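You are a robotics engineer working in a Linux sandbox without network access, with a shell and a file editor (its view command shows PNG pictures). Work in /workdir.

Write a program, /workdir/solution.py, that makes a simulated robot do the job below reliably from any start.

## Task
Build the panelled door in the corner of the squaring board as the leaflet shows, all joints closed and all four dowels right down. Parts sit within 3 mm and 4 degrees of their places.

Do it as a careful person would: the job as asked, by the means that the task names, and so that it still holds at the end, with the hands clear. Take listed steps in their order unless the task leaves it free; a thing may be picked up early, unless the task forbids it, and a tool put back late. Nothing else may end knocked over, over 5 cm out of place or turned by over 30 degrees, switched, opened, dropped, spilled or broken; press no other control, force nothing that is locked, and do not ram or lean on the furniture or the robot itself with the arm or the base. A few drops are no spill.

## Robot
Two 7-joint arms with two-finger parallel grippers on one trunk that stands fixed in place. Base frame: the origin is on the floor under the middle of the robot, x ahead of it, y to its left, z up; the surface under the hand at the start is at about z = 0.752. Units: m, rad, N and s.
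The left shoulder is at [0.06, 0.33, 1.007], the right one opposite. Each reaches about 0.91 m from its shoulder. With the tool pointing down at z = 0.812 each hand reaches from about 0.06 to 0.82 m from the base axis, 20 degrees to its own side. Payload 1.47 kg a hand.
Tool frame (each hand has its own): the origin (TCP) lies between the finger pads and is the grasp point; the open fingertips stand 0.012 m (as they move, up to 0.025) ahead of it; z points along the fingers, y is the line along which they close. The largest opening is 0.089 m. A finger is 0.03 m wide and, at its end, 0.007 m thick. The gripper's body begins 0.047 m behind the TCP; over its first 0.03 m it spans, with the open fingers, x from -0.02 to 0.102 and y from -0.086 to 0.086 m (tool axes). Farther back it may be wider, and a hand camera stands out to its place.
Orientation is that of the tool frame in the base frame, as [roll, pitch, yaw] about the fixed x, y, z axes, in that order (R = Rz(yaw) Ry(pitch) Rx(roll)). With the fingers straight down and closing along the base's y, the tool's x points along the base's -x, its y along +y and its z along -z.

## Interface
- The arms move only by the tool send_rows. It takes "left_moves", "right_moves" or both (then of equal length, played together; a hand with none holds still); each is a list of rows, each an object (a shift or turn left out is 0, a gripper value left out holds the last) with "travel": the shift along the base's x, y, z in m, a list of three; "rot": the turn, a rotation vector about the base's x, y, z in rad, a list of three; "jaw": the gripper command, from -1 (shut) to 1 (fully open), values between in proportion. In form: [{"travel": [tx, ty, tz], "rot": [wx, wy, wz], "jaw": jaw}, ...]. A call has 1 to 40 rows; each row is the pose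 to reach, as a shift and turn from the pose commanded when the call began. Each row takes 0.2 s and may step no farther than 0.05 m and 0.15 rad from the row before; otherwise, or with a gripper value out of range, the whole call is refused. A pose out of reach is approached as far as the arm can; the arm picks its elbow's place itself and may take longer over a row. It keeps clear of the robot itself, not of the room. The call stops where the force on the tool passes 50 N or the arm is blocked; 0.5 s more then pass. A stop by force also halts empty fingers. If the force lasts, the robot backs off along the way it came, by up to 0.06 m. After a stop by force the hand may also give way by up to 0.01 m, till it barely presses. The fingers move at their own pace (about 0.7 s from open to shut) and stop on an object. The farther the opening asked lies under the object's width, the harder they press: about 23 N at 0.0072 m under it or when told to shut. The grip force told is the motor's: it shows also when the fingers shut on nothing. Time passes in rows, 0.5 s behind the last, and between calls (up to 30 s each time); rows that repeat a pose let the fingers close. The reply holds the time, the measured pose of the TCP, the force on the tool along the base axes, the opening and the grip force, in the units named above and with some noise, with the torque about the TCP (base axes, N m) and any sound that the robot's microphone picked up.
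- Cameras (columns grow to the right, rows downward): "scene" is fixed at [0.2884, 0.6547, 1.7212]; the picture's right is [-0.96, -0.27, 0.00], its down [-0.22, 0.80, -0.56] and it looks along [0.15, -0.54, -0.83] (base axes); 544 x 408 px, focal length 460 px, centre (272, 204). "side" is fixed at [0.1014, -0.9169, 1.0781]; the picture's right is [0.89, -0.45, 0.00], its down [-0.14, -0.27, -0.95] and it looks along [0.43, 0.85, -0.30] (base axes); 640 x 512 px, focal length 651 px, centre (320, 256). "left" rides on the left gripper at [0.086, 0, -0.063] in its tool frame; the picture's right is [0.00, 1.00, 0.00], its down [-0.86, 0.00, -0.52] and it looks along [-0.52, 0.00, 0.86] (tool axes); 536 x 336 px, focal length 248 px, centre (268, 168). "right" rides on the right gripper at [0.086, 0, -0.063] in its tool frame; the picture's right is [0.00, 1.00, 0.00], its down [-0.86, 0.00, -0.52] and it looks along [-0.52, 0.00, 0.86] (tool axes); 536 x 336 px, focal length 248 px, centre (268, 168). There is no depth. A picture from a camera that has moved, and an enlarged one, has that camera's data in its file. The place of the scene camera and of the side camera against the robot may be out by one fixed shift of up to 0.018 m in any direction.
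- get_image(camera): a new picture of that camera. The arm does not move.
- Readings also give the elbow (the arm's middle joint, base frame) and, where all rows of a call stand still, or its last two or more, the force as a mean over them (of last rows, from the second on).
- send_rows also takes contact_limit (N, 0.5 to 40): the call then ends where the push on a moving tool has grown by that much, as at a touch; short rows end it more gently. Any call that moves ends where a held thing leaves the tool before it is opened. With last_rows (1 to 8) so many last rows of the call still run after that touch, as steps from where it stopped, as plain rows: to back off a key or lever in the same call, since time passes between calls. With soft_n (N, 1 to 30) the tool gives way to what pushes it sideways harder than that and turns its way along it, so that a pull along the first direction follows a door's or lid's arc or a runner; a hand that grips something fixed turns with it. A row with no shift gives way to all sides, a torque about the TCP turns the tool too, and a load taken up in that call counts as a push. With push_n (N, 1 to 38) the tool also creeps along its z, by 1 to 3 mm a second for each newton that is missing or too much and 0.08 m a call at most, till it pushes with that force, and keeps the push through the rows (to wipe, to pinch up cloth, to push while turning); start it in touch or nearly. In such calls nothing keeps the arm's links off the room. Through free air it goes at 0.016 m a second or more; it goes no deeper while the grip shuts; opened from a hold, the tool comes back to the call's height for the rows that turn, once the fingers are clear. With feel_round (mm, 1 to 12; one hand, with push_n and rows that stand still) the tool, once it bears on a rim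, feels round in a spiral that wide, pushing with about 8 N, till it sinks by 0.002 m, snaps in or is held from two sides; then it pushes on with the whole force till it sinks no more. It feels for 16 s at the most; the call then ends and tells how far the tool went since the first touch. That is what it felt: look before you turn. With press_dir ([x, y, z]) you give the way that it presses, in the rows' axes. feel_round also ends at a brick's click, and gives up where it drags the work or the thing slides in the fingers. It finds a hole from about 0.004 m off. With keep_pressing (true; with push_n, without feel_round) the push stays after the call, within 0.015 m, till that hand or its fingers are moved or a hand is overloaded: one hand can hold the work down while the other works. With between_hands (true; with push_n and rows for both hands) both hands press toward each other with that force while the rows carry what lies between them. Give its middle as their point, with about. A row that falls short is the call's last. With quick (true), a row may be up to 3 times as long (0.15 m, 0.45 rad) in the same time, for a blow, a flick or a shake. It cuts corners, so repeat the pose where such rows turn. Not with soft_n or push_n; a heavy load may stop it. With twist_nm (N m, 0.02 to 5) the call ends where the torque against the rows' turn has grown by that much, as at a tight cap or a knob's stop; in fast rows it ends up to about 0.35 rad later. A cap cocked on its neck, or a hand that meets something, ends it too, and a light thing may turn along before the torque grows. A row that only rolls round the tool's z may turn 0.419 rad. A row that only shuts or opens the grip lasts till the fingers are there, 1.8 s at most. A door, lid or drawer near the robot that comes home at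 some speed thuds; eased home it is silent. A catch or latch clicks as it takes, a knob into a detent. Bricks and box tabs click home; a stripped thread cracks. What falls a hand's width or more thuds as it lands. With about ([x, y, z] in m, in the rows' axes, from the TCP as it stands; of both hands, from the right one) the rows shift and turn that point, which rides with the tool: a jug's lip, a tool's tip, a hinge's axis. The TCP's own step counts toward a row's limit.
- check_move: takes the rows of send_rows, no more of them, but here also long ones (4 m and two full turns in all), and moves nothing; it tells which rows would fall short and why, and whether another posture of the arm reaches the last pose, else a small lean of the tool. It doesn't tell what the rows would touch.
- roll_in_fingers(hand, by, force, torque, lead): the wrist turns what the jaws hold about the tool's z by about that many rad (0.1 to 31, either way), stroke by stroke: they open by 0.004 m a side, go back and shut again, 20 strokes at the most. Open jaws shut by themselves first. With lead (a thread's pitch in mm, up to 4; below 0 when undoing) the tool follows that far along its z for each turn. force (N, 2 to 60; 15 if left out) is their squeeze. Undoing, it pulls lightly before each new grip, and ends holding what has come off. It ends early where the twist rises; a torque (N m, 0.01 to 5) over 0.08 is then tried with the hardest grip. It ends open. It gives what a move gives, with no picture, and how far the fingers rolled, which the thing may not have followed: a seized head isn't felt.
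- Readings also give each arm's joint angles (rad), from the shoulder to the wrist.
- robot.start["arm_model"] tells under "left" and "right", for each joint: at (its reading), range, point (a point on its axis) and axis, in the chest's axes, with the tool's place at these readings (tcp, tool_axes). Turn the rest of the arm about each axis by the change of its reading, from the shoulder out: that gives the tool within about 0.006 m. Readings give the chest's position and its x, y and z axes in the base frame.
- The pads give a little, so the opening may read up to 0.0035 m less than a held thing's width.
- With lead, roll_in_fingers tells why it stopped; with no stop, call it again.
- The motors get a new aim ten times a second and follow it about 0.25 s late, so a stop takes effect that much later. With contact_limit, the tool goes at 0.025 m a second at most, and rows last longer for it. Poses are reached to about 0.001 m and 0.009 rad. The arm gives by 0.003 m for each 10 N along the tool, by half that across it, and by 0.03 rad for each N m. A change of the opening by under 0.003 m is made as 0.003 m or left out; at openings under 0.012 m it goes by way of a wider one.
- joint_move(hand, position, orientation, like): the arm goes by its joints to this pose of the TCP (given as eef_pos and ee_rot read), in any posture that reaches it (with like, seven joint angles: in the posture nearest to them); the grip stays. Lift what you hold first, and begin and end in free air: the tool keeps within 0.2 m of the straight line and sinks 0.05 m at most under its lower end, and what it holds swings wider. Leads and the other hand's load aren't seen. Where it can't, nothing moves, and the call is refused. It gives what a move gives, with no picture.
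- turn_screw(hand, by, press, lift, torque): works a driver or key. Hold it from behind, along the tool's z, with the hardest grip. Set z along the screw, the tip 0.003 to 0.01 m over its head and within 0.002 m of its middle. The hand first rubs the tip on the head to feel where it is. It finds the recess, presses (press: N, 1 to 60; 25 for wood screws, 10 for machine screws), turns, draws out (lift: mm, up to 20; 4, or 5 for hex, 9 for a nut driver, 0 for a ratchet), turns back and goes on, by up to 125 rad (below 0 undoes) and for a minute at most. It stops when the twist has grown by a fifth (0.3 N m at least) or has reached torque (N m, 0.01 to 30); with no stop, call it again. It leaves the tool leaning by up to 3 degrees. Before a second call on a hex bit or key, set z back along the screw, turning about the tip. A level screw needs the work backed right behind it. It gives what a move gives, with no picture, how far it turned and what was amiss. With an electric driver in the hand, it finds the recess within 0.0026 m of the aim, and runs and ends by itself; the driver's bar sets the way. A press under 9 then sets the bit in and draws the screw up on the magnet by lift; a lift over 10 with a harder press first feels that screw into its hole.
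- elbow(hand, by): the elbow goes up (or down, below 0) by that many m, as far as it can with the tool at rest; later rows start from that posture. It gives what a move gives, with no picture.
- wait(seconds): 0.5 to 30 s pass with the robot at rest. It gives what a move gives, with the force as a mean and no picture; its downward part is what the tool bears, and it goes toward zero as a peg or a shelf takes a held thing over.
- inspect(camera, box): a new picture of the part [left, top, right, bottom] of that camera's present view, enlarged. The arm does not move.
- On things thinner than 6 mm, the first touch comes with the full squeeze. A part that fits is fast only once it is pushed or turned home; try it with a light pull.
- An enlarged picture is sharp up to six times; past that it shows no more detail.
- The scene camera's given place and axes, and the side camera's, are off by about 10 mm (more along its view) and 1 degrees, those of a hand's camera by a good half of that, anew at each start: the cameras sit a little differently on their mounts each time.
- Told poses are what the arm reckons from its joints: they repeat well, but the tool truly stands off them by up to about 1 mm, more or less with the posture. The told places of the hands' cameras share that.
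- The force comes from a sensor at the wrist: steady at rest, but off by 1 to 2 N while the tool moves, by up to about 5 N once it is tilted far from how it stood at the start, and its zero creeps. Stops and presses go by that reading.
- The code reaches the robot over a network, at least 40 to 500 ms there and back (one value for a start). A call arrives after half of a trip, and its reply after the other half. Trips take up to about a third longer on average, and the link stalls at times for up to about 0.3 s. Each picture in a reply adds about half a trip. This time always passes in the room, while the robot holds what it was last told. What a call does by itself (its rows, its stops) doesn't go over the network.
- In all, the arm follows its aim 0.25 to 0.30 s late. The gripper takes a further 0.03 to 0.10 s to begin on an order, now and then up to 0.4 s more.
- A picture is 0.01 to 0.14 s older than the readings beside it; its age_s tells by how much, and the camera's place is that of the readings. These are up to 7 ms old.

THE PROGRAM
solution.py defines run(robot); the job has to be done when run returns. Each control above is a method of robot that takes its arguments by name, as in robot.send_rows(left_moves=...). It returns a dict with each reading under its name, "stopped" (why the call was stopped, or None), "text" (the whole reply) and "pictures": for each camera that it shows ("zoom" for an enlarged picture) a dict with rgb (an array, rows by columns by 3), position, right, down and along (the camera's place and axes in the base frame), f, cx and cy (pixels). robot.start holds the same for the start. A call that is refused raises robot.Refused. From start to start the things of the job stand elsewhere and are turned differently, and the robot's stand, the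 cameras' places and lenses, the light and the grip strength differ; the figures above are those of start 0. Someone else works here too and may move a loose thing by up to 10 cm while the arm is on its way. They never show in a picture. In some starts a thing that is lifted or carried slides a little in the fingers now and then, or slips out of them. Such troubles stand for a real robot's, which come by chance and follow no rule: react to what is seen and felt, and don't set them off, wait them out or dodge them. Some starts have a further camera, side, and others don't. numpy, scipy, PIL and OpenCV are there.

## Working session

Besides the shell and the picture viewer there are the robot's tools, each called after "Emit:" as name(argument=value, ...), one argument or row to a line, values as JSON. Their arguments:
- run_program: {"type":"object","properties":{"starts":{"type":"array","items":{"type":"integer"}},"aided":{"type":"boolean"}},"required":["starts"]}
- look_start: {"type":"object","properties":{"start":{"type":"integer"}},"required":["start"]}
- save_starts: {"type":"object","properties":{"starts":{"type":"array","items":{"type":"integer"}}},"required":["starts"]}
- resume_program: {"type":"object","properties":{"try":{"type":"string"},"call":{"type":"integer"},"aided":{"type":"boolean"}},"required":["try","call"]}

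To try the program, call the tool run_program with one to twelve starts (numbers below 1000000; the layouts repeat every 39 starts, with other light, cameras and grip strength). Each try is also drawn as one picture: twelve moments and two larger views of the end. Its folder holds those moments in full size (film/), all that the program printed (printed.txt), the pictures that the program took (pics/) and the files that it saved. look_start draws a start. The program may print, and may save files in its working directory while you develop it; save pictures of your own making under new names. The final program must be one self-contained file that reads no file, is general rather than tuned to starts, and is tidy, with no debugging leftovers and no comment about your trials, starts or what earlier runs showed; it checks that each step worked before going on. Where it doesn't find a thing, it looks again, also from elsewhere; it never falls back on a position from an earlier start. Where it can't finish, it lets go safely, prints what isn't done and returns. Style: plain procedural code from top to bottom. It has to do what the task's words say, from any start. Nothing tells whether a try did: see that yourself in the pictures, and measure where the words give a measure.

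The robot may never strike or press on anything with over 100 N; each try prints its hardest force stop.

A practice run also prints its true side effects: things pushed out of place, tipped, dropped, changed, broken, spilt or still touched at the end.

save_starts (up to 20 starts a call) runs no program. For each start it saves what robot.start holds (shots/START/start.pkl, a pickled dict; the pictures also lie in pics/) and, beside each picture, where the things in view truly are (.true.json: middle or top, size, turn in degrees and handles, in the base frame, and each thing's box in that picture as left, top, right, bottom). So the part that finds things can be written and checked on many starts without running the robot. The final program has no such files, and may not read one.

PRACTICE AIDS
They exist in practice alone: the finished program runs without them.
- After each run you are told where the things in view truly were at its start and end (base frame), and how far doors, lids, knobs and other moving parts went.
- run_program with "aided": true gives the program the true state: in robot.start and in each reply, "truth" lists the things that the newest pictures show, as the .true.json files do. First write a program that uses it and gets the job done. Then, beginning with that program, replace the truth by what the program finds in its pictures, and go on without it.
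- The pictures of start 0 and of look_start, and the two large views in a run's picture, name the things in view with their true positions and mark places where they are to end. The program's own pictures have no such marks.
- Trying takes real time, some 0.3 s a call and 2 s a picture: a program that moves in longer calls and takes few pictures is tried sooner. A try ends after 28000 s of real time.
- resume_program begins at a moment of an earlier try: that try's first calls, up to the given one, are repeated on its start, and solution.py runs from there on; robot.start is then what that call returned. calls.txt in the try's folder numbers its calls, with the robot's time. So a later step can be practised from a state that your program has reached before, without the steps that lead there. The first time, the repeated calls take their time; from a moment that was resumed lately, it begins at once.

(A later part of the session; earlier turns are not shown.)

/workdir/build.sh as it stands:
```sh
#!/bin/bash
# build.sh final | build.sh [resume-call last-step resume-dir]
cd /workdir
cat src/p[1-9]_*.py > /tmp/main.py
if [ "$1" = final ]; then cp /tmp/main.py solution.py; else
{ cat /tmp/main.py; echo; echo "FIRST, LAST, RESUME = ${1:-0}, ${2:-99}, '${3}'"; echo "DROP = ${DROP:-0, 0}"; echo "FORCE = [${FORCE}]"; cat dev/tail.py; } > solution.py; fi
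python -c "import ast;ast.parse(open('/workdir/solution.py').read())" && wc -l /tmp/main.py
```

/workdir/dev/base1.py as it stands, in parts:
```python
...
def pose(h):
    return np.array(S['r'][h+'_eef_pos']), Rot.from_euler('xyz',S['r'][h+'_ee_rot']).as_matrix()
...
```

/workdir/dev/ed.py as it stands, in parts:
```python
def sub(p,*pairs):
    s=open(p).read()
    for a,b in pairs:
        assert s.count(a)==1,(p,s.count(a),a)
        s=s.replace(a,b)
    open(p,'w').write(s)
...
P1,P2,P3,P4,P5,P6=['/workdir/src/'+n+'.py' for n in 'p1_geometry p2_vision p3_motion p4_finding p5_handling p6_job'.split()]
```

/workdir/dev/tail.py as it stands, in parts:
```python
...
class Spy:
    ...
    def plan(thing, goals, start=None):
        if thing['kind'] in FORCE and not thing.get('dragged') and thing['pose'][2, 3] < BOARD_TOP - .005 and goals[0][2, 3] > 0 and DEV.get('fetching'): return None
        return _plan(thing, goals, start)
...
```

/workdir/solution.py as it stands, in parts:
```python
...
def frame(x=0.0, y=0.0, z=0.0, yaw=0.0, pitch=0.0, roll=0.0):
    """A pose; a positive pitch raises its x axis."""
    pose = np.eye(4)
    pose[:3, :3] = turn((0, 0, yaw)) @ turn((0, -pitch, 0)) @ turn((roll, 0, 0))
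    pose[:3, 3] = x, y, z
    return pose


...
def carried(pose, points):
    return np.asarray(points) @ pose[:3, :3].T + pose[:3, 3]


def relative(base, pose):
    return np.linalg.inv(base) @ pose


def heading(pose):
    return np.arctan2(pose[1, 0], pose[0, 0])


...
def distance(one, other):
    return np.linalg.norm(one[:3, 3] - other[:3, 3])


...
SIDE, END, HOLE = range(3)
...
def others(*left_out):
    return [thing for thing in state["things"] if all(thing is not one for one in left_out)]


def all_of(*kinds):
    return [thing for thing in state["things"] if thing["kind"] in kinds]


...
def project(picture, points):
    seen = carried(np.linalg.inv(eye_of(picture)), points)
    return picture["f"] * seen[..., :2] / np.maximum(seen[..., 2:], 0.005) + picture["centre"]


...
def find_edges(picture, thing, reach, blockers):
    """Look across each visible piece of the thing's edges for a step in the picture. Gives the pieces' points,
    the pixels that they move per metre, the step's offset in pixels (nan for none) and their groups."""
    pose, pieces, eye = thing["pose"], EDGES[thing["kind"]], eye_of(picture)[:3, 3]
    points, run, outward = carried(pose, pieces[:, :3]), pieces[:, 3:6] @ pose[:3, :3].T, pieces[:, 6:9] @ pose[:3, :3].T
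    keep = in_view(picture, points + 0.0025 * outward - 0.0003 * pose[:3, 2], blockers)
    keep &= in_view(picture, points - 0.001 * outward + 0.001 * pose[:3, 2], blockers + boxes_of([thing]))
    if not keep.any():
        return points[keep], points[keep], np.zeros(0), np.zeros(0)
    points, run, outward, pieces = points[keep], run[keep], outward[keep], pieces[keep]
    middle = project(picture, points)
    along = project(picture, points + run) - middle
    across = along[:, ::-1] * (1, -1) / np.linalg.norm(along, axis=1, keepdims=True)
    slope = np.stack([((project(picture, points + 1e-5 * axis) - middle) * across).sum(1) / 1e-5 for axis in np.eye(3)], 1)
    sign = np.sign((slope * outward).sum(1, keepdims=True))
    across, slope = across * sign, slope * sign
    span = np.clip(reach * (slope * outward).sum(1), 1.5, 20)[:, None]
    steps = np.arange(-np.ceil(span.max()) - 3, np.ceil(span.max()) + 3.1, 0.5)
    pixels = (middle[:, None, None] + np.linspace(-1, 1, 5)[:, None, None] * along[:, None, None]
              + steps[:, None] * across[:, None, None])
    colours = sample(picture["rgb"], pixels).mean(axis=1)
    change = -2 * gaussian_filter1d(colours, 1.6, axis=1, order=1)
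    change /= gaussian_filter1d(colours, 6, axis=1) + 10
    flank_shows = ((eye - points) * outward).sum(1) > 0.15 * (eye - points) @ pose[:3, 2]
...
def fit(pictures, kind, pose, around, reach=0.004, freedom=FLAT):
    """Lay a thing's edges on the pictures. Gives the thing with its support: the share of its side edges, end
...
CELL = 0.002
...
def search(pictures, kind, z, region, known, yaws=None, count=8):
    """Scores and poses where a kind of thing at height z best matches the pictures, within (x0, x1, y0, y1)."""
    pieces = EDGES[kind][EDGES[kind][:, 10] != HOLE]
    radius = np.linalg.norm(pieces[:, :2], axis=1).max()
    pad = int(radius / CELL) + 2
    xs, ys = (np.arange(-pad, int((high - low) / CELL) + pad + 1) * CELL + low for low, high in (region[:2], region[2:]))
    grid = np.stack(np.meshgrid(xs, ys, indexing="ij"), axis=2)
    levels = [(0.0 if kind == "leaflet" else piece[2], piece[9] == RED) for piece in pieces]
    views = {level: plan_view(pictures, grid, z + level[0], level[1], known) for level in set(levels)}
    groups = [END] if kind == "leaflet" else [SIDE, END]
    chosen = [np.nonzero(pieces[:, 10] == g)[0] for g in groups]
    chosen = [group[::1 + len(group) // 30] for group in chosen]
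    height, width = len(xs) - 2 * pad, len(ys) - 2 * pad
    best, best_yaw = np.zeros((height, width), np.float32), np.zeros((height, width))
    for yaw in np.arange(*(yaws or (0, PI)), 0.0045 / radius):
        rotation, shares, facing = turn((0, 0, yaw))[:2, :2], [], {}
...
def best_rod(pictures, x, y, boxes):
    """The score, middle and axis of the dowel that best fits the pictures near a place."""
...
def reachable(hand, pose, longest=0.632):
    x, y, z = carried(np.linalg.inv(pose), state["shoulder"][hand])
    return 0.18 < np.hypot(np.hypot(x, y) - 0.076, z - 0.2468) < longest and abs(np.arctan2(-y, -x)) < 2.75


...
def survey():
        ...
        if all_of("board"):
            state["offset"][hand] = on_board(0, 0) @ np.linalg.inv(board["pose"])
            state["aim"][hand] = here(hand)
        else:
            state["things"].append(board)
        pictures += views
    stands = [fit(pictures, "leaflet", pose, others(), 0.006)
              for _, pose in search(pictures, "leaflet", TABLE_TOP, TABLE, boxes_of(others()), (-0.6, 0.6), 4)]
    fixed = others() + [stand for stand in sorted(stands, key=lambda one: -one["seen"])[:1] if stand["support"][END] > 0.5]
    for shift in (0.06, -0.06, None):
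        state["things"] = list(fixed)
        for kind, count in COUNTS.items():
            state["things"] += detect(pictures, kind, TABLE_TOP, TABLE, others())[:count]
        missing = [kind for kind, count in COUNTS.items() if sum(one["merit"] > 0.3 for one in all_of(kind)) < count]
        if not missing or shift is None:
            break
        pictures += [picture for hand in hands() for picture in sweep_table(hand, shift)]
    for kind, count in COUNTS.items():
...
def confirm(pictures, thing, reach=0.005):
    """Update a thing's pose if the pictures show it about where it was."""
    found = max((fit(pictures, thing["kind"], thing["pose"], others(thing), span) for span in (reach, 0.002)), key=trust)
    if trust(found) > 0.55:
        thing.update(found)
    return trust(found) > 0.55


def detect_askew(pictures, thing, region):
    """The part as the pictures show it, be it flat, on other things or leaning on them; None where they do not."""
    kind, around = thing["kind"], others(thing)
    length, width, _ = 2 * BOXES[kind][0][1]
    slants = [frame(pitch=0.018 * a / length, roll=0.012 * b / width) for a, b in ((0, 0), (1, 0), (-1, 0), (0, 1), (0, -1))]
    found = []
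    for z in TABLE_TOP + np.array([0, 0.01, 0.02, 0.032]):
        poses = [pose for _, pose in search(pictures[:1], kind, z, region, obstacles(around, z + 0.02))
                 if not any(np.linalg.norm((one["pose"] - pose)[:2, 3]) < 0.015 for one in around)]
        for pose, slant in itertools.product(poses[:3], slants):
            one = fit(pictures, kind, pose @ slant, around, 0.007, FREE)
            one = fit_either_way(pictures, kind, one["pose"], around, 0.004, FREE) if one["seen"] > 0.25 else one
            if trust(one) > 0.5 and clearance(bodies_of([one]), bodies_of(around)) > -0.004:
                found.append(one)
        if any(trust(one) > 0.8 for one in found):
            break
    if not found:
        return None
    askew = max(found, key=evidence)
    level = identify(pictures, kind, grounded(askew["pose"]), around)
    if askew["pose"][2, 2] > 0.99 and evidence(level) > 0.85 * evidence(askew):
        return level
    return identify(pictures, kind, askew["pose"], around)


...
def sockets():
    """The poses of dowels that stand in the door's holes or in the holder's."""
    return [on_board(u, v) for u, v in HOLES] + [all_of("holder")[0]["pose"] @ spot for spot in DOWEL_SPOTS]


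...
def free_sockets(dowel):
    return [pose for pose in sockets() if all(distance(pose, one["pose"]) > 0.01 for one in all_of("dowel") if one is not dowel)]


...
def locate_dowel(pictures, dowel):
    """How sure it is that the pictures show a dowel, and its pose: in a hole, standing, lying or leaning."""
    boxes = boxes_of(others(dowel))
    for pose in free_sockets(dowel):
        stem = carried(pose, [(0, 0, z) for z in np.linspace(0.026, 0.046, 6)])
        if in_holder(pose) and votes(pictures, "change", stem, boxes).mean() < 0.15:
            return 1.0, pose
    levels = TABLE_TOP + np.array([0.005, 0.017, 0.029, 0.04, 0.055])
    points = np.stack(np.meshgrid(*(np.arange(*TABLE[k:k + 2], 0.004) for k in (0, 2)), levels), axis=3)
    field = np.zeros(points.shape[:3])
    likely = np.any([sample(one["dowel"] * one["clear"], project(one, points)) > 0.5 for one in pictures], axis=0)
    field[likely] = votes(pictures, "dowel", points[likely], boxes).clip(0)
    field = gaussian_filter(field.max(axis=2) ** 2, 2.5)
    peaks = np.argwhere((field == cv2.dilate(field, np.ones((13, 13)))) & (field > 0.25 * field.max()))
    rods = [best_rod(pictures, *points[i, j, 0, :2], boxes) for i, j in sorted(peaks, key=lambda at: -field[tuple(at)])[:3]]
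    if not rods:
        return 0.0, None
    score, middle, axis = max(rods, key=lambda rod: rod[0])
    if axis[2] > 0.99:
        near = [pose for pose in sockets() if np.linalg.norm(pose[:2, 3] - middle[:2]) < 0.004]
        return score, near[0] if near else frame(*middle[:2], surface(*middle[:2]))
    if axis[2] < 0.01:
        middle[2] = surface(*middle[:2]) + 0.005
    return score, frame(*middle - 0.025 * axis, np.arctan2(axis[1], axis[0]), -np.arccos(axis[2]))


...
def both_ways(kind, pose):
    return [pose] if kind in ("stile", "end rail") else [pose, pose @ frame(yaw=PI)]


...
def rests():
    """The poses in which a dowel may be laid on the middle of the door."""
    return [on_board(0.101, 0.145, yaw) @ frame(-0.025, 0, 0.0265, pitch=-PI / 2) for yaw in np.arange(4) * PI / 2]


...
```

```bash
cd /workdir && cat src/p5*.py
```

```text
# ---------------------------------------------------------------- handling parts

WIDTHS = {"stile": 0.04, "end rail": 0.04, "lock rail": 0.04, "muntin": 0.03, "panel": 0.058}
HOVER = 0.1


def dowel_grips():
    """From above for a dowel that stands; with the corners of the fingertips, across or endwise, for one that lies."""
    for yaw, pitch in itertools.product(np.arange(8) * PI / 4, (0, 0.17, 0.35, 0.52)):
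        yield 2.5 * pitch, frame(0, 0, 0.032, yaw, pitch), 0.01
    for yaw, pitch, spin in itertools.product((0, PI), (0.67, 0.78, 0.9, 1.02, 1.3, PI / 2), (0, 0.25, -0.25)):
        under = frame(yaw=spin) @ frame(0.0018 if spin else 0.0038, 0, 0.043, pitch=pitch)
        yield 6 + 2 * abs(pitch - 0.78) + 16 * abs(spin), under @ frame(-0.015, yaw=yaw), 0.01
    for yaw, side, pitch in itertools.product((0, PI), (PI / 2, -PI / 2), (0, 0.3, 0.55, 0.8)):
        under = frame(0.0038, 0, 0.025, pitch=PI / 2) @ frame(yaw=side) @ frame(0.004 * (pitch - 1), pitch=pitch)
        yield 8 + pitch, under @ frame(0.015, yaw=yaw), 0.05


@functools.cache
def grips(kind):
    """Ways to grip a part, the plainest first: cost, the hand's pose in the part's frame as it takes the part and
    once the part has lined up with the pads, the part's width there, and the opening to come with."""
    options = []
    if kind == "dowel":
        for (cost, tips, width), margin in itertools.product(dowel_grips(), (0.016, 0.008)):
            grip = tips @ frame(z=fingertip(width))
            options.append((cost + (margin < 0.01), grip, grip, width, width + margin))
        return sorted(options, key=lambda option: option[0])
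    width, to_tcp = WIDTHS[kind], frame(z=fingertip(WIDTHS[kind]))
    shifts = {"stile": 0.03, "muntin": 0.01, "panel": 0.01}.get(kind, 0.02) * np.arange(-2, 3)
    flank = 0.0126 if kind == "panel" else 0.02
    for shift, yaw, pitch, roll, (height, cost), margin in itertools.product(
            shifts, (0, PI), 0.174 * np.arange(-3, 4), 0.065 * np.arange(-4, 5),
            ((0.003, 0), (0.008, 0.6), (0.014, 2)), (0.014, 0.008)):
        margin += 0.017 * abs(roll)
        height += 0.015 * abs(np.sin(pitch)) + (width + margin) / 2 * abs(roll)
        if height + width / 2 * abs(roll) < flank - 0.0045 + 0.009 * abs(np.sin(pitch)):
            cost += abs(shift) / shifts[-1] + 2.5 * abs(pitch) + 15 * abs(roll) + (margin < 0.0139)
            options.append((cost, frame(shift, 0, height, yaw, pitch, roll) @ to_tcp,
                            frame(shift, 0, height, yaw, pitch) @ to_tcp, width, width + margin))
    return sorted(options, key=lambda option: option[0])


def plan(thing, goals, start=None):
    """The best hand and grip to take a part to one of the goals; None where there is none."""
    start = thing["pose"] if start is None else start
    floors = (lowest(placed(pose, BOXES[thing["kind"]])) for pose in (start, goals[0]))
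    before, after = (obstacles(others(thing), floor) + [ground(floor - 0.0035)] for floor in floors)
    best = {"cost": np.inf}
    for cost, grip, held, width, opening in grips(thing["kind"]):
        if cost >= best["cost"]:
            break
        for hand in hands():
            if not reachable(hand, start @ grip):
                continue
            ends = [goal for goal in goals if reachable(hand, goal @ held)]
            first_gap = room(start @ grip, opening, before) if ends else 0
            for goal in ends if first_gap > 0.001 else []:
                total = cost + 0.7 * (hand != state["active"]) + 500 * max(0, 0.006 - first_gap)
                total += sum(2 for tried in thing.get("failed", []) if tried["hand"] == hand
                             and np.abs(tried["grip"] - grip)[:2].max() < 0.2 and distance(tried["grip"], grip) < 0.015)
                total += 0.1 * (polar(hand, start @ grip)[3] ** 2 + polar(hand, goal @ held)[3] ** 2)
                gap = room(goal @ held, width + 0.01, after) if total < best["cost"] else 0
                total += 500 * max(0, 0.004 - gap)
                if gap > 0.001 and total < best["cost"]:
                    best = {"cost": total, "thing": thing, "hand": hand, "grip": grip, "held": held,
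                            "width": width, "opening": opening, "goal": goal}
    return best if "hand" in best else None


def holding(way):
    return abs(state["reply"][way["hand"] + "_grip_width"] - way["width"] + 0.001) < 0.004


def held_pose(way):
    return here(way["hand"]) @ np.linalg.inv(way["held"])


def close_on(way):
    """Go down from the hover and grip. Where that fails, go back up."""
    hand, thing, pose = way["hand"], way["thing"], way["thing"]["pose"] @ way["grip"]
    if move(hand, pose @ frame(z=0.035), opening=way["opening"]):
        move(hand, pose, limit=5)
    if distance(here(hand), pose) < 0.004:
        move(hand, opening=way["width"] - 0.009)
        if holding(way):
            state["way"] = way
            return True
        move(hand, opening=max(way["opening"], state["reply"][hand + "_grip_width"] + 0.008))
    move(hand, pose @ frame(z=HOVER))
    thing.setdefault("failed", []).append(way)
    return False


def take(way):
    """Look at a part from above and grip it. Where that fails, find out where it and its neighbours lie now."""
    hand, thing = way["hand"], way["thing"]
    planned = thing["pose"]
    use(hand)
    travel(hand, planned @ way["grip"] @ frame(z=HOVER), FULL_OPENING)
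    if confirm([look(hand)], thing) or thing.pop("still", False):
        if distance(planned, thing["pose"]) > 0.005:
            return False
        if close_on(way):
            return True
    pictures = find_again(hand, thing)
    thing["still"] = distance(planned, thing["pose"]) < 0.004
    for other in all_of(*COUNTS):
        if thing["still"] and not other.get("set") and distance(other["pose"], planned) < 0.2:
            if not confirm(pictures, other):
                find_again(hand, other)
    return False


def let_go(way):
    hand = way["hand"]
    state["way"] = None
    move(hand, opening=way["width"] + 0.01)
    move(hand, state["aim"][hand] @ frame(z=0.05))


def release(way):
    """Let go of a part and see where it lies."""
    hand, thing = way["hand"], way["thing"]
    thing["pose"], dropped = grounded(held_pose(way)), not holding(way)
    let_go(way)
    move(hand, state["aim"][hand] @ frame(z=HOVER - 0.05), opening=FULL_OPENING)
    if dropped or not confirm([look(hand)], thing, 0.008):
        find_again(hand, thing)


def carry(way):
    """Lift the part in the hand and lay it down at its goal."""
    hand, thing, goal = way["hand"], way["thing"], way["goal"] @ way["held"]
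    load = placed(np.linalg.inv(way["held"]), BOXES[thing["kind"]])
    if move(hand, raised(state["aim"][hand], 0.025)) and holding(way):
        haul(hand, raised(goal, 0.02), thing, load)
    if holding(way):
        aim = state["aim"][hand]
        move(hand, raised(aim, grounded(held_pose(way))[2, 3] - held_pose(way)[2, 3] - 0.003), limit=3)
    release(way)


def both_ways(kind, pose):
    return [pose] if kind in ("stile", "end rail") else [pose, pose @ frame(yaw=PI)]


def lies_at(thing, pose, shift, angle):
    return any(distance(thing["pose"], one) < shift and abs(heading(relative(one, thing["pose"]))) < angle
               for one in both_ways(thing["kind"], pose))


def plan_by_stopover(thing, goals):
    """A way to a free place on the board from which the part can be taken on to one of the goals."""
    boxes = obstacles(others(thing), BOARD_TOP)
    for u, v, yaw in itertools.product((0.2, 0.245, 0.15), (0.145, 0.1, 0.19), np.arange(4) * PI / 2):
        stop = on_board(u, v, yaw)
        if clearance(placed(stop, BOXES[thing["kind"]]), boxes) > 0.012 and plan(thing, goals, stop):
            way = plan(thing, [stop])
            if way:
                return way
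    return None


def drag(thing):
    """Draw a part that cannot be gripped to a freer place, with the fingertips on its top."""
    hand, pose, options = nearer_hand(thing["pose"]), thing["pose"], []
    boxes = obstacles(others(thing), lowest(boxes_of([thing])))
    for angle, length in itertools.product(np.arange(12) * PI / 6, (0.02, 0.04, 0.07)):
        way = [frame(*run * turn((0, 0, heading(pose) + angle))[:, 0]) @ pose for run in np.linspace(0, length, 5)]
        gaps = [min(0.025, clearance(placed(one, BOXES[thing["kind"]]), boxes)) for one in way]
        harm = gaps[0] - min(gaps) - min(0, depth_in_work_area(way[-1]))
        options.append((gaps[-1] - 3 * harm - 0.03 * length - 0.08 * abs(polar(hand, way[-1])[0] - 0.5), way[-1]))
    goal = max(options, key=lambda option: option[0])[1]
    for pitch in (0, 0.2, 0.4, 0.6, 0.8):
        top = frame(*carried(pose, (0, 0, 0.02)), polar(hand, pose)[1], pitch)
        top = top @ frame(0.015 * (pitch > 0), 0, fingertip(0.01))
        if reachable(hand, top):
            break
    use(hand)
    travel(hand, raised(top, 0.03), 0.01)
    if not move(hand, raised(top, -0.009), limit=3, step=0.004):
        move(hand, raised(state["aim"][hand], -0.002))
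    move(hand, goal @ relative(pose, state["aim"][hand]), limit=12, step=0.004)
    move(hand, raised(state["aim"][hand], 0.05))
    thing["pose"] = goal
    find_again(hand, thing)


def tip_over(thing):
    """Grip a part that stands on its edge by its faces, lean it past its balance and let it sink flat."""
    kind, foot, options = thing["kind"], grounded(thing["pose"] @ frame(z=0.01)), []
    boxes = obstacles(others(thing), foot[2, 3])
    for hand, yaw, pitch, side in itertools.product(hands(), (0, PI), (0, 0.3, -0.3, 0.6, -0.6), (1, -1)):
        grip = frame(0, 0, WIDTHS[kind] - 0.009, yaw, pitch) @ frame(z=fingertip(0.02))
        leaned = foot @ frame(0, side * 0.01, 0.004, roll=-side * 0.92) @ frame(0, -side * 0.01) @ grip
        flat = foot @ frame(0, side * (0.01 + WIDTHS[kind] / 2))
        if reachable(hand, foot @ grip) and reachable(hand, leaned):
            gap = min(0.01, room(foot @ grip, 0.034, boxes), room(leaned, 0.026, boxes),
                      clearance(placed(flat, BOXES[kind]), boxes))
            cost = abs(pitch) + 0.1 * abs(polar(hand, leaned)[3]) - 100 * (min(0, depth_in_work_area(flat)) + gap)
            options.append((cost, hand, foot @ grip, leaned, flat))
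    if not options:
        raise Unfinished(f"the {kind} stands on its edge out of reach")
    _, hand, pose, leaned, thing["pose"] = min(options, key=lambda option: option[0])
    use(hand)
    travel(hand, pose @ frame(z=0.04), 0.034)
    if move(hand, pose, limit=5):
        move(hand, opening=0.011)
        move(hand, raised(pose, 0.004), leaned, step=0.004)
        move(hand, raised(leaned, -0.005), limit=2, step=0.002)
        move(hand, opening=0.026)
    move(hand, state["aim"][hand] @ frame(z=0.04), step=0.008)
    move(hand, raised(state["aim"][hand], 0.04))
    find_again(hand, thing)


def choose(kind, pose):
    """The loose part of a kind that is easiest to take to a pose."""
    loose = [thing for thing in all_of(kind) if "slot" not in thing]
    ways = [plan(thing, [pose, pose @ frame(yaw=PI)]) or {"cost": 50} for thing in loose]
    return min(zip(loose, ways), key=lambda pair: pair[1]["cost"] + 5 * distance(pair[0]["pose"], pose))[0]


def fetch(thing, pose, shift=0.012, angle=0.15):
    """See to it that a part lies on the board, that near to a pose."""
    goals = both_ways(thing["kind"], pose)
    for attempt in range(15):
        there = lies_at(thing, pose, shift, angle)
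        if thing["pose"][2, 2] < 0.5:
            tip_over(thing)
        elif thing["kind"] == "end rail" and not thing.get("groove") and (there or attempt % 3 < 2):
            find_groove(nearer_hand(thing["pose"]), thing)
        elif there:
            return
        else:
            way = plan(thing, goals) or plan_by_stopover(thing, goals)
            if way is None:
                drag(thing)
            elif take(way):
                carry(way)
    raise Unfinished(f"the {thing['kind']} could not be brought to the board")


def grab(thing, entry, end):
    """Bring a part to its entry on the board and grip it there, to slide it on to the end pose."""
    for _ in range(5):
        fetch(thing, entry)
        way = plan(thing, [min(both_ways(thing["kind"], end), key=lambda one: abs(heading(relative(one, thing["pose"]))))])
        if way and take(way):
            return way
    raise Unfinished(f"the {thing['kind']} could not be gripped on the board")


def lead(way, u, v, limit=8):
    """Slide the part in the hand to a place on the board. False where something stopped it."""
    return creep(way["hand"], on_board(u, v, board_heading(way["goal"])) @ way["held"], limit)


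def push(face, run_up, opening, beyond=0.003, height=0.003):
    """Push a face along the x axis of its final pose, with the edges of both fingers. Gives how far short it stays."""
    for pitch, hand in itertools.product((0, 0.08, 0.16, 0.25), hands()):
        grip = frame(z=height + 0.03 * np.sin(pitch), pitch=pitch) @ frame(-0.0147, 0, fingertip(opening))
        start, end = face @ frame(-run_up) @ grip, face @ frame(beyond) @ grip
        if reachable(hand, start) and reachable(hand, end):
            break
    use(hand)
    travel(hand, raised(start, 0.04), opening)
    if not move(hand, start, limit=4):
        move(hand, raised(start, 0.04))
        return run_up
    creep(hand, end, 8)
    short = -relative(face, here(hand) @ np.linalg.inv(grip))[0, 3]
    back = face @ frame(-short - 0.005) @ grip
    move(hand, back, raised(back, 0.05))
    return short


def push_in(thing, slot, opening, beyond):
    """Push a part from behind until it lies at its slot. Gives how far short it stays."""
    u, half_depth = board_place(slot)[0], WIDTHS[thing["kind"]] / 2
    rear = max(board_place(frame(*corner))[0] for item in boxes_of([thing]) for corner in corners(*item))
    across = board_place(thing["pose"])[1]
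    short = push(on_board(u + half_depth, across, PI), rear - u - half_depth + 0.008, opening, beyond)
    thing["pose"] = on_board(u + max(short, 0), across, board_heading(slot))
    return short


def inspect(thing):
    """Look at a part on the board from above."""
    hand = state["active"]
    if not confirm([look_at(hand, thing["pose"][:3, 3], (0.04, 0, 0.22))], thing):
        find_again(hand, thing)
```

```bash
cd /workdir && cat src/p6*.py; cat dev/ed.py
```

```text
# ---------------------------------------------------------------- the frame and the panels

def set_first_stile(stile, slot, attempt):
    """Lay the stile on the board, push it to the far fence and then along it into the corner."""
    if not lies_at(stile, slot, 0.025, 0.1):
        fetch(stile, on_board(0.22, 0.156, PI / 2), 0.006, 0.06)
    if push_in(stile, slot, 0.07, 0.003) < 0.004:
        u, v = board_place(stile["pose"])
        short = push(on_board(0.022, 0.29, -PI / 2), v - 0.145 + 0.008, 0.01, height=0.01)
        stile["pose"] = on_board(u, 0.145 + max(short, 0), PI / 2)
        push_in(stile, slot, 0.07, 0.003)
    inspect(stile)
    return lies_at(stile, slot, 0.0025, 0.02)


def set_rail(rail, slot, attempt):
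    """Slide a rail's tenon into the first stile. The left rail is lined up by the fence."""
    lane = board_place(slot)[1]
    way = grab(rail, on_board(0.15, np.clip(lane, 0.045, 0.26), board_heading(slot)), slot)
    if lane < 0.03:
        lead(way, 0.14, lane + 0.008)
        lead(way, 0.14, lane - 0.003, 4)
        lane = board_place(held_pose(way))[1]
    for offset in (0.0003, 0.002, -0.0015, 0.004):
        lead(way, 0.136, lane + offset)
        lead(way, 0.098, lane + offset)
        if board_place(held_pose(way))[0] < 0.104 or not holding(way):
            break
    else:
        lead(way, 0.15, lane + offset)
    release(way)
    return lies_at(rail, slot, 0.004, 0.05)


def enter_bay(way, v):
    """Slide a panel or muntin in between the rails. A muntin first eases their tenons apart with its own."""
    lead(way, 0.226, v)
    if way["thing"]["kind"] == "panel":
        return lead(way, 0.165, v)
    if not (lead(way, 0.205, v + 0.001) and lead(way, 0.181, v + 0.001)):
        return False
    for offset in (-0.0015, 0.0055, 0.0018):
        lead(way, 0.181, v + offset, 4)
    return lead(way, 0.165, v + 0.0018) and lead(way, 0.14, v + 0.0008)


def in_bay(thing, v):
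    u, across, height = relative(on_board(0, 0), thing["pose"])[:3, 3]
    return u < 0.172 and abs(across - v) < 0.005 and height < 0.003


def set_in_bay(thing, slot, attempt):
    """Start a panel or muntin in the rails' grooves and push it home."""
    u, v = board_place(slot)
    if not in_bay(thing, v):
        way = grab(thing, on_board(0.235, v, PI / 2), on_board(0.165 if thing["kind"] == "panel" else 0.14, v, PI / 2))
        for offset in (0.0005, 0.0025, -0.0012, 0.0045):
            if enter_bay(way, v + offset) or not holding(way):
                break
            lead(way, 0.23, v + offset)
        release(way)
    if in_bay(thing, v):
        push_in(thing, slot, 0.05, 0.0)
        inspect(thing)
    return lies_at(thing, slot, 0.005, 0.06) and board_place(thing["pose"])[0] < u + 0.002


def square_up():
    """Push the frame against the left fence."""
    push(on_board(0.101, 0.29, -PI / 2), 0.018, 0.07, 0.004, 0.01)


def set_second_stile(stile, slot, attempt):
    """Start the stile on the three tenons and push it home."""
    entry, lane = on_board(0.24, 0.145, -PI / 2), 0.145 + (0.0005, 0.002, -0.001, 0.0035, -0.0025)[attempt % 5]
    if not lies_at(stile, on_board(0.205, 0.145, -PI / 2), 0.026, 0.05):
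        fetch(stile, entry)
    square_up()
    way = grab(stile, stile["pose"], on_board(0.214, 0.145, -PI / 2))
    lead(way, 0.22, lane)
    lead(way, 0.214, lane)
    release(way)
    if push_in(stile, slot, 0.07, 0.003) < 0.004:
        square_up()
        push_in(stile, slot, 0.07, 0.003)
    inspect(stile)
    return lies_at(stile, slot, 0.003, 0.02)


def seat_door():
    """Push the whole door into the corner."""
    square_up()
    push(on_board(0.202, 0.145, PI), 0.016, 0.07)


# ---------------------------------------------------------------- the dowels

def find_dowel(dowel):
    """Find a dowel by what has changed near the door, or else on the whole table. A shifted door is seated first."""
    near, wide = state["earlier"]
    pictures = [look_again(earlier) for earlier in near]
    for stile in all_of("stile"):
        then, now = (fit(views, "stile", stile["pose"], others(stile, dowel), 0.008)["pose"] for views in (near, pictures))
        if distance(then, now) > 0.0012:
            seat_door()
            pictures = [look_again(earlier) for earlier in near]
            break
    score, pose = locate_dowel(pictures, dowel)
    if score < 0.5:
        score, pose = locate_dowel(pictures + [look_again(earlier) for earlier in wide], dowel)
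    if score < 0.25:
        raise Unfinished("a dowel is lost")
    dowel["pose"] = pose


def entries(socket):
    """The poses in which a dowel may be let go in a hole."""
    return [socket @ frame(z=0.006, yaw=yaw) for yaw in np.arange(12) * PI / 6]


def rests():
    """The poses in which a dowel may be laid on the middle of the door."""
    return [on_board(0.101, 0.145, yaw) @ frame(-0.025, 0, 0.0265, pitch=-PI / 2) for yaw in np.arange(4) * PI / 2]


def plan_dowel(dowel, socket):
    """A way to a hole, or else to a free hole or the door's top, from where the dowel can be taken on."""
    either_end_up = [dowel["pose"], dowel["pose"] @ frame(z=0.05, roll=PI)][:1 + (dowel["pose"][2, 2] < 0.3)]
    for stop in [socket] + free_sockets(None) + rests():
        if stop is socket or plan(dowel, entries(socket), stop):
            ways = [plan(dowel, entries(stop) if stop[2, 2] > 0.5 else [stop], pose) for pose in either_end_up]
            if any(ways):
                best = np.argmin([way["cost"] if way else np.inf for way in ways])
                dowel["pose"] = either_end_up[best]
                return ways[best]
    raise Unfinished("a dowel cannot be taken to its hole")


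def take_dowel(way):
    """Look that the holder is still in its place and grip a dowel. Where that fails, find out where it is now."""
    hand, dowel, holder = way["hand"], way["thing"], all_of("holder")[0]
    planned = dowel["pose"]
    hover = planned @ way["grip"] @ frame(z=HOVER)
    use(hand)
    travel(hand, hover, FULL_OPENING)
    if in_holder(planned):
        stored = [(one, relative(holder["pose"], one["pose"])) for one in all_of("dowel") if in_holder(one["pose"])]
        if not confirm([look(hand)], holder):
            find_again(hand, holder)
            travel(hand, hover, FULL_OPENING)
        for one, spot in stored:
            one["pose"] = holder["pose"] @ spot
        if distance(planned, dowel["pose"]) > 0.005:
            return False
    settle(hand)
    if close_on(way):
        return True
    find_dowel(dowel)
    return False


def lower_dowel(way, pose):
    """Carry the dowel in the hand over a pose and let it down, feeling round for the hole. True where it got there."""
    hand, goal = way["hand"], pose @ way["held"]
    if move(hand, raised(state["aim"][hand], 0.035)) and holding(way):
        haul(hand, raised(goal, 0.028), way["thing"], placed(np.linalg.inv(way["held"]), BOXES["dowel"]))
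        settle(hand)
    for x, y in ((0, 0), (1, 0), (-1, 0), (0, 1), (0, -1), (2, 0), (-2, 0), (3, 0), (-3, 0), (4, 0), (-4, 0)):
        height = here(hand)[2, 3] - goal[2, 3]
        if not holding(way) or height < 0.009:
            break
        shift = frame(*turn((0, 0, heading(goal))) @ (0.0025 * x, 0.0025 * y, 0))
        if x or y:
            move(hand, raised(state["aim"][hand], 0.006), raised(shift @ goal, height + 0.006))
        move(hand, shift @ goal, limit=5, step=0.004)
    return holding(way) and distance(held_pose(way), pose) < 0.014


def drop_in(way):
    """Take the dowel in the hand to its goal. One that finds no hole is laid on the door, or put back."""
    dowel, there = way["thing"], lower_dowel(way, way["goal"])
    if holding(way) and not there:
        places = [rest for rest in rests() if (rest @ way["held"])[2, 2] > 0.55 and reachable(way["hand"], rest @ way["held"])]
        lower_dowel(way, places[0] if places else dowel["pose"])
    let_go(way)
    if there and way["goal"][2, 2] > 0.5:
        dowel["pose"] = raised(way["goal"], -0.006)
    else:
        find_dowel(dowel)


def press_down(dowel):
    """Press on a dowel with the fingertips. True where its top is felt at the right height."""
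    way = plan(dowel, [dowel["pose"]])
    if way is None:
        return False
    hand, lean = way["hand"], np.arccos(min(1, way["held"][2, 2]))
    top = raised(way["goal"] @ way["held"], 0.018 + 0.004 * np.tan(lean)) @ frame(z=fingertip(0) - fingertip(0.01))
    use(hand)
    travel(hand, raised(top, 0.03), 0.0)
    move(hand, raised(top, -0.006), limit=6, step=0.004)
    proud = here(hand)[2, 3] - top[2, 3]
    move(hand, raised(top, 0.04))
    return -0.004 < proud < 0.0025


def set_dowel(dowel, socket, attempt):
    """Put a dowel into its hole and press it right down."""
    if "earlier" not in state:
        note_table()
    for _ in range(4):
        if distance(dowel["pose"], socket) < 0.004:
            if press_down(dowel):
                return True
            find_dowel(dowel)
        else:
            way = plan_dowel(dowel, socket)
            if take_dowel(way):
                drop_in(way)
    return False


# ---------------------------------------------------------------- the job

SLOTS = {
    "the first stile": (set_first_stile, "stile", 0.02, 0.145, PI / 2),
    "the left rail": (set_rail, "end rail", 0.101, 0.02, PI),
    "the right rail": (set_rail, "end rail", 0.101, 0.27, 0.0),
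    "the lock rail": (set_rail, "lock rail", 0.101, 0.145, 0.0),
    "the far left panel": (set_in_bay, "panel", 0.063, 0.0825, PI / 2),
    "the far right panel": (set_in_bay, "panel", 0.063, 0.2075, PI / 2),
    "the left muntin": (set_in_bay, "muntin", 0.101, 0.0825, PI / 2),
    "the right muntin": (set_in_bay, "muntin", 0.101, 0.2075, PI / 2),
    "the near left panel": (set_in_bay, "panel", 0.139, 0.0825, PI / 2),
    "the near right panel": (set_in_bay, "panel", 0.139, 0.2075, PI / 2),
    "the second stile": (set_second_stile, "stile", 0.182, 0.145, -PI / 2),
    "the near right dowel": (set_dowel, "dowel", 0.177, 0.27, 0.0),
    "the far right dowel": (set_dowel, "dowel", 0.025, 0.27, 0.0),
    "the near left dowel": (set_dowel, "dowel", 0.177, 0.02, 0.0),
    "the far left dowel": (set_dowel, "dowel", 0.025, 0.02, 0.0),
}


def open_slots():
    filled = [thing["slot"] for thing in state["things"] if thing.get("set")]
    return [name for name in SLOTS if name not in filled]


def fill(name):
    """Make one attempt at a slot, with the part that was chosen for it."""
    step, kind, u, v, yaw = SLOTS[name]
    chosen = [thing for thing in all_of(kind) if thing.get("slot") == name]
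    thing = chosen[0] if chosen else choose(kind, on_board(u if kind == "dowel" else 0.235, v, yaw))
    thing.update(slot=name, attempts=thing.get("attempts", 0) + 1)
    if thing["attempts"] > 6:
        raise Unfinished(f"{name} does not go into its place")
    thing["set"] = step(thing, on_board(u, v, yaw), thing["attempts"] - 1)


def review():
    """Look over the door. A part that has been moved out of its slot counts as loose again."""
    hand = state["active"]
    picture = look_at(hand, on_board(0.101, 0.145)[:3, 3], (0.04, 0, 0.27))
    for thing in [one for one in all_of(*COUNTS) if one.get("set")]:
        seen = fit([picture], thing["kind"], thing["pose"], others(thing), 0.003)
        side, end, holes = np.nan_to_num(seen["support"], nan=1.0)
        if min(side, end, holes) < 0.2:
            find_again(hand, thing)
            thing["set"] = lies_at(thing, on_board(*SLOTS[thing["slot"]][2:]), 0.008, 0.1)


def check_door():
    """Seat the door once more, and look at its frame."""
    seat_door()
    middle = on_board(0.101, 0.145)
    pictures = [look_at(nearer_hand(middle), middle[:3, 3], (0.04, side, 0.27)) for side in (0.07, -0.07)]
    for thing in all_of("stile", "end rail", "lock rail", "muntin"):
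        if not (confirm(pictures, thing, 0.003) and lies_at(thing, on_board(*SLOTS[thing["slot"]][2:]), 0.0035, 0.06)):
            print(f"At the end {thing['slot']} was not seen in its place.")


def begin(robot):
    state.clear()
    state.update(robot=robot, reply=robot.start, things=[], way=None, active="right",
                 mount={hand: np.eye(4) for hand in SIDES}, offset={hand: np.eye(4) for hand in SIDES},
                 opening={hand: FULL_OPENING for hand in SIDES})
    state["aim"] = {hand: here(hand) for hand in SIDES}
    state["shoulder"] = {hand: np.add(robot.start["chest position"], robot.start["arm_model"][hand]["point"][0])
                         for hand in SIDES}


def clear_away():
    """Set down whatever is held and take the hands away."""
    hand, way = state["active"], state["way"]
    if way:
        move(hand, raised(state["aim"][hand], min(0, TABLE_TOP - held_pose(way)[2, 3])), limit=3)
        let_go(way)
    park(hand)


def run(robot):
    begin(robot)
    try:
        park("left")
        survey()
        while open_slots():
            fill(open_slots()[0])
            if "earlier" not in state:
                review()
        check_door()
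    except (Unfinished, robot.Refused) as trouble:
        print(f"Stopped: {trouble}. Not done: {', '.join(open_slots()) or 'the last check'}.")
    clear_away()
def sub(p,*pairs):
    s=open(p).read()
    for a,b in pairs:
        assert s.count(a)==1,(p,s.count(a),a)
        s=s.replace(a,b)
    open(p,'w').write(s)
def between(p,a,b):
    s=open(p).read(); return s[s.index(a):s.index(b)]
P1,P2,P3,P4,P5,P6=['/workdir/src/'+n+'.py' for n in 'p1_geometry p2_vision p3_motion p4_finding p5_handling p6_job'.split()]
```

```bash
cd /workdir && cp -r src dev/src_031pre && cat > /tmp/e.py <<'EOF'
exec(open('/workdir/dev/ed.py').read())
sub(P2,
('''    points, run, outward = carried(pose, pieces[:, :3]), pieces[:, 3:6] @ pose[:3, :3].T, pieces[:, 6:9] @ pose[:3, :3].T
''','''    points = carried(pose, pieces[:, :3])
    run, outward = pieces[:, 3:6] @ pose[:3, :3].T, pieces[:, 6:9] @ pose[:3, :3].T
'''),
('''    slope = np.stack([((project(picture, points + 1e-5 * axis) - middle) * across).sum(1) / 1e-5 for axis in np.eye(3)], 1)
''','''    slope = np.stack([((project(picture, points + 1e-5 * axis) - middle) * across).sum(1) / 1e-5
                      for axis in np.eye(3)], 1)
'''),
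('''    xs, ys = (np.arange(-pad, int((high - low) / CELL) + pad + 1) * CELL + low for low, high in (region[:2], region[2:]))
''','''    xs, ys = (np.arange(-pad, int((high - low) / CELL) + pad + 1) * CELL + low
              for low, high in (region[:2], region[2:]))
'''))
sub(P4,
('''    fixed = others() + [stand for stand in sorted(stands, key=lambda one: -one["seen"])[:1] if stand["support"][END] > 0.5]
''','''    stands.sort(key=lambda stand: -stand["seen"])
    fixed = others() + [stand for stand in stands[:1] if stand["support"][END] > 0.5]
'''),
('''    found = max((fit(pictures, thing["kind"], thing["pose"], others(thing), span) for span in (reach, 0.002)), key=trust)
''','''    fits = [fit(pictures, thing["kind"], thing["pose"], others(thing), span) for span in (reach, 0.002)]
    found = max(fits, key=trust)
'''),
('''    slants = [frame(pitch=0.018 * a / length, roll=0.012 * b / width) for a, b in ((0, 0), (1, 0), (-1, 0), (0, 1), (0, -1))]
''','''    slants = [frame(pitch=0.018 * a / length, roll=0.012 * b / width)
              for a, b in ((0, 0), (1, 0), (-1, 0), (0, 1), (0, -1))]
'''),
('''    return [pose for pose in sockets() if all(distance(pose, one["pose"]) > 0.01 for one in all_of("dowel") if one is not dowel)]
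''','''    taken = [one["pose"] for one in all_of("dowel") if one is not dowel]
    return [pose for pose in sockets() if all(distance(pose, other) > 0.01 for other in taken)]
'''),
('''    rods = [best_rod(pictures, *points[i, j, 0, :2], boxes) for i, j in sorted(peaks, key=lambda at: -field[tuple(at)])[:3]]
''','''    peaks = sorted(peaks, key=lambda peak: -field[tuple(peak)])[:3]
    rods = [best_rod(pictures, *points[i, j, 0, :2], boxes) for i, j in peaks]
'''))
sub(P5,
('''        way = plan(thing, [min(both_ways(thing["kind"], end), key=lambda one: abs(heading(relative(one, thing["pose"]))))])
''','''        goal = min(both_ways(thing["kind"], end), key=lambda one: abs(heading(relative(one, thing["pose"]))))
        way = plan(thing, [goal])
'''))
sub(P6,
('''        then, now = (fit(views, "stile", stile["pose"], others(stile, dowel), 0.008)["pose"] for views in (near, pictures))
        if distance(then, now) > 0.0012:
''','''        then, now = (fit(views, "stile", stile["pose"], others(stile, dowel), 0.008) for views in (near, pictures))
        if distance(then["pose"], now["pose"]) > 0.0012:
'''),
('''        places = [rest for rest in rests() if (rest @ way["held"])[2, 2] > 0.55 and reachable(way["hand"], rest @ way["held"])]
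''','''        places = [rest for rest in rests()
                  if (rest @ way["held"])[2, 2] > 0.55 and reachable(way["hand"], rest @ way["held"])]
'''))
EOF
python /tmp/e.py && ./build.sh final && awk 'length>120' solution.py | wc -l; python -m pyflakes solution.py 2>&1 | head; ls; cat dev/tail.py | head -120
```

```text
1602 /tmp/main.py
0
python3.13: No module named pyflakes
build.sh
dev
pics
runs
shots
solution.py
src
start0


# ======== development tail
import pickle, time, traceback, os
np.set_printoptions(suppress=True, linewidth=200)
DEV = {"n": 0, "truth": [], "shots": [], "depth": 0}
KN = {'door stile': 'stile', 'end rail': 'end rail', 'lock rail': 'lock rail', 'short muntin': 'muntin', 'raised panel': 'panel', 'peg holder': 'holder', 'leaflet': 'leaflet', 'walnut dowel': 'dowel'}
def log(*a):
    with open('log.txt', 'a') as f: print(' ' * DEV['depth'] + ' '.join(map(str, a)), file=f)
def show(p):
    if p is None: return '-'
    if all_of('board') and -.05 < board_place(p)[0] < .33 and -.05 < board_place(p)[1] < .33:
        q = relative(on_board(0, 0), p); return 'B(%.1f %.1f %.1f %.1f)' % (*q[:3, 3] * 1e3, np.degrees(heading(q)))
    return '(%.1f %.1f %.1f %.1f)' % (*p[:3, 3] * 1e3, np.degrees(heading(p)))
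def true_of(t):
    c = [q for q in DEV['truth'] if KN.get(q['name']) == t['kind']]
    if not c: return ''
    q = min(c, key=lambda q: np.linalg.norm(np.array(q['centre'][:2]) - t['pose'][:2, 3]))
    e = relative(t['pose'], frame(*q['centre'][:2], q['foot_top_z'][0], np.radians(q['yaw'] + (90 if 'rail' in q['name'] else 0))))
    return 'truth-est(%.1f %.1f %.1f %.0f tilt %s)' % (*e[:3, 3] * 1e3, np.degrees(heading(e)), q['tilt'])
class Spy:
    def __init__(s, r): s.r = r; s.start = r.start; s.Refused = r.Refused
    def __getattr__(s, name):
        def f(**k):
            if name == 'send_rows' and DEV.pop('drop', None):
                key = [a for a in k if a.endswith('_moves')][0]; rows = k[key]; i = int(RNG.integers(0, max(1, len(rows) - 2)))
                jaw = rows[0]['jaw']; rows = rows[:i + 1] + [dict(q, jaw=min(1, jaw + .45)) for q in rows[i + 1:i + 4]]
                s.r.send_rows(**{key: rows}); r = dict(s.r.send_rows(**{key: [{'jaw': jaw}] * 2}), stopped='INJECTED at row %d of %d' % (i, len(k[key]))); DEV['n'] += 2
                state['reply'] = r; log('!! DROP', r['stopped'], show(here(key[:-6]))); return r
            try: r = getattr(s.r, name)(**k)
            except s.r.Refused as e: log('!! REFUSED', name, str(e)[:200]); raise
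            DEV['n'] += 1
            if r.get('truth') is not None and r.get('pictures'): DEV['truth'] = r['truth']
            if name in ('send_rows', 'joint_move'):
                h = k.get('hand') or ('left' if 'left_moves' in k else 'right'); state['reply'] = r; q = r[h + '_joint angles']
                snd = [l for l in r['text'].split('\n') if any(w in l.lower() for w in ('sound', 'thud', 'click', 'short', 'left the', 'slip'))]
                log('#%d' % DEV['n'], h[0], 'J' if 'hand' in k else '%d L%s' % (len(k[h + '_moves']), k.get('contact_limit', '')), show(here(h)), 'F', r[h + '_force'], 'w', r[h + '_grip_width'], r[h + '_finger_force'], 'j3,5,7 %.2f %.2f %.2f' % (q[2], q[4], q[6]), 't', r['time_s'], (r['stopped'] or '')[:110], *snd)
            return r
        return f
def traced(name, before, after):
    inner = globals()[name]
    def f(*a, **k):
        log('>' + name, before(*a, **k)); DEV['depth'] += 1
        try: r = inner(*a, **k)
        finally: DEV['depth'] -= 1
        if after: log('<' + name, after(r, *a, **k))
        return r
    globals()[name] = f
def wayinfo(w, *a):
    g = w['grip']; r = Rotation.from_matrix(g[:3, :3]).as_euler('ZYX', degrees=True)
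    return '%s %s cost %.1f shift %.0f z %.1f ypr %s open %.0f from %s to %s' % (w['hand'], w['thing']['kind'], w['cost'], g[0, 3] * 1e3, g[2, 3] * 1e3, np.round(r), w['opening'] * 1e3, show(w['thing']['pose']), show(w['goal']))
_look, _confirm, _depth, _move = look, confirm, groove_depth, move
def look(hand):
    p = _look(hand)
    DEV['shots'].append({**{k: v for k, v in p.items() if k not in ('rgb', 'clear')}, 'n': DEV['n'], 'truth': DEV['truth'], 'things': [{k: v for k, v in t.items() if k != 'failed'} for t in state['things']]})
    pickle.dump((DEV['shots'], state['mount'], state['offset']), open('shots.pkl', 'wb'))
    log('#%d picture' % DEV['n'], hand)
    return p
def confirm(pictures, thing, reach=0.005):
    old = thing['pose']
    r = _confirm(pictures, thing, reach)
    f = thing if r else fit(pictures, thing['kind'], thing['pose'], others(thing), reach)
    log('confirm', r, thing['kind'], show(f['pose']), 'moved %.1f' % (distance(old, f['pose']) * 1e3), np.round(f['support'], 2), round(f['seen'], 2), true_of(f))
    return r
def groove_depth(p, rail, side):
    d = _depth(p, rail, side); log('groove', side, round(float(d), 3), true_of(rail)); return d
def move(hand, *path, **k):
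    r = _move(hand, *path, **k)
    if r and path and distance(here(hand), path[-1]) > .004: log('!! OFF', np.round((here(hand) - path[-1])[:3, 3] * 1e3, 1), np.round(turn_vector(relative(path[-1], here(hand))), 3))
    return r
_haul = haul
def haul(hand, goal, held, load):
    if RNG.random() < DROP[held['kind'] == 'dowel'] and held.get('drops', 0) < (DROP + (1,))[2]:
        DEV['drop'] = True; held['drops'] = held.get('drops', 0) + 1
    return _haul(hand, goal, held, load)
RNG = np.random.default_rng()
def dinfo(p):
    if p is None: return 'none'
    c = carried(p, (0, 0, .025)); T = [q for q in DEV['truth'] if q['name'] == 'walnut dowel']
    q = min(T, key=lambda q: np.linalg.norm(q['centre'] - c)) if T else None
    return '%s mid %s axis %s' % (show(frame(*c)), np.round(c, 4), np.round(p[:3, 2], 2)) + (' truth-est %s yaw %s tilt %s' % (np.round((q['centre'] - c) * 1e3, 1), q['yaw'], q['tilt']) if q else '')
_find_dowel = find_dowel
def find_dowel(d):
    n0 = len(DEV['shots']); log('>find_dowel', show(d['pose']), np.round(d['pose'][:2, 3], 3)); _find_dowel(d); log('<find_dowel', dinfo(d['pose']))
    T = {tuple(q['centre']): q for s in DEV['shots'][n0:] for q in s['truth'] if q['name'] == 'walnut dowel'}
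    T = [q for q in T.values() if all(np.linalg.norm(q['centre'] - carried(o['pose'], (0, 0, .025))) > .008 for o in all_of('dowel') if o is not d)]
    if T and CHEAT:
        q = T[-1]; log('!! TRUE', q['centre'], q['yaw'], q['tilt'])
        if np.linalg.norm(q['centre'] - carried(d['pose'], (0, 0, .025))) > .006:
            log('!! CHEAT'); d['pose'] = frame(*q['centre'], np.radians(q['yaw'] + 90), -np.radians(q['tilt'])) @ frame(z=-.025)
CHEAT = False
for _n in ('drag', 'tip_over'): traced(_n, lambda t: (t['kind'], show(t['pose'])), lambda r, t: show(t['pose']))
for _n in ('take', 'take_dowel'): traced(_n, wayinfo, lambda r, *a: r)
for _n in ('carry', 'drop_in'): traced(_n, lambda w: '', None)
traced('press_down', lambda w: '', lambda r, w: r)
traced('find_again', lambda h, t: (h, t['kind'], show(t['pose'])), lambda r, h, t: (show(t['pose']), 'tilt %.0f' % np.degrees(np.arccos(min(1, t['pose'][2, 2]))), true_of(t)))
traced('push', lambda face, *a, **k: (show(face), np.round(a, 4)), lambda r, *a, **k: 'short %.1f' % (r * 1e3))
def mark(i, name):
    log('==== step', i, name, 'after call', DEV['n'], 'real', round(time.time() - DEV['t0']), 'cpu', round(time.process_time()))
    keep = {k: v for k, v in state.items() if k not in ('robot', 'reply')}
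    if 'earlier' in keep:
        if not os.path.exists('earlier.pkl'): pickle.dump(keep['earlier'], open('earlier.pkl', 'wb'))
        keep['earlier'] = None
    pickle.dump((keep, DEV['n']), open('state%d.pkl' % DEV['n'], 'wb'))
_tip = tip_over
def tip_over(t):
    DEV['tips'] = DEV.get('tips', 0) + 1
    if DEV['tips'] > 3: raise Unfinished('too many tips')
    _tip(t)
_survey, _fill, _check, _review, _fit = survey, fill, check_door, review, fit
def survey():
    if RESUME: return
    mark(0, 'survey'); _survey()
    for t in state['things']: log(t['kind'], np.round(t['pose'][:2, 3], 4), round(np.degrees(heading(t['pose']))), np.round(t.get('support', 0), 2), round(float(t.get('merit', 0)), 2))
    log('offset', np.round(state['offset']['left'][:2, 3] * 1e3, 1))
def fill(name):
    i = 1 + list(SLOTS).index(name)
    if i > LAST: raise Unfinished('last step')
    mark(i, name); _fill(name)
    if name in open_slots(): log('!! NOT SET', name)
```

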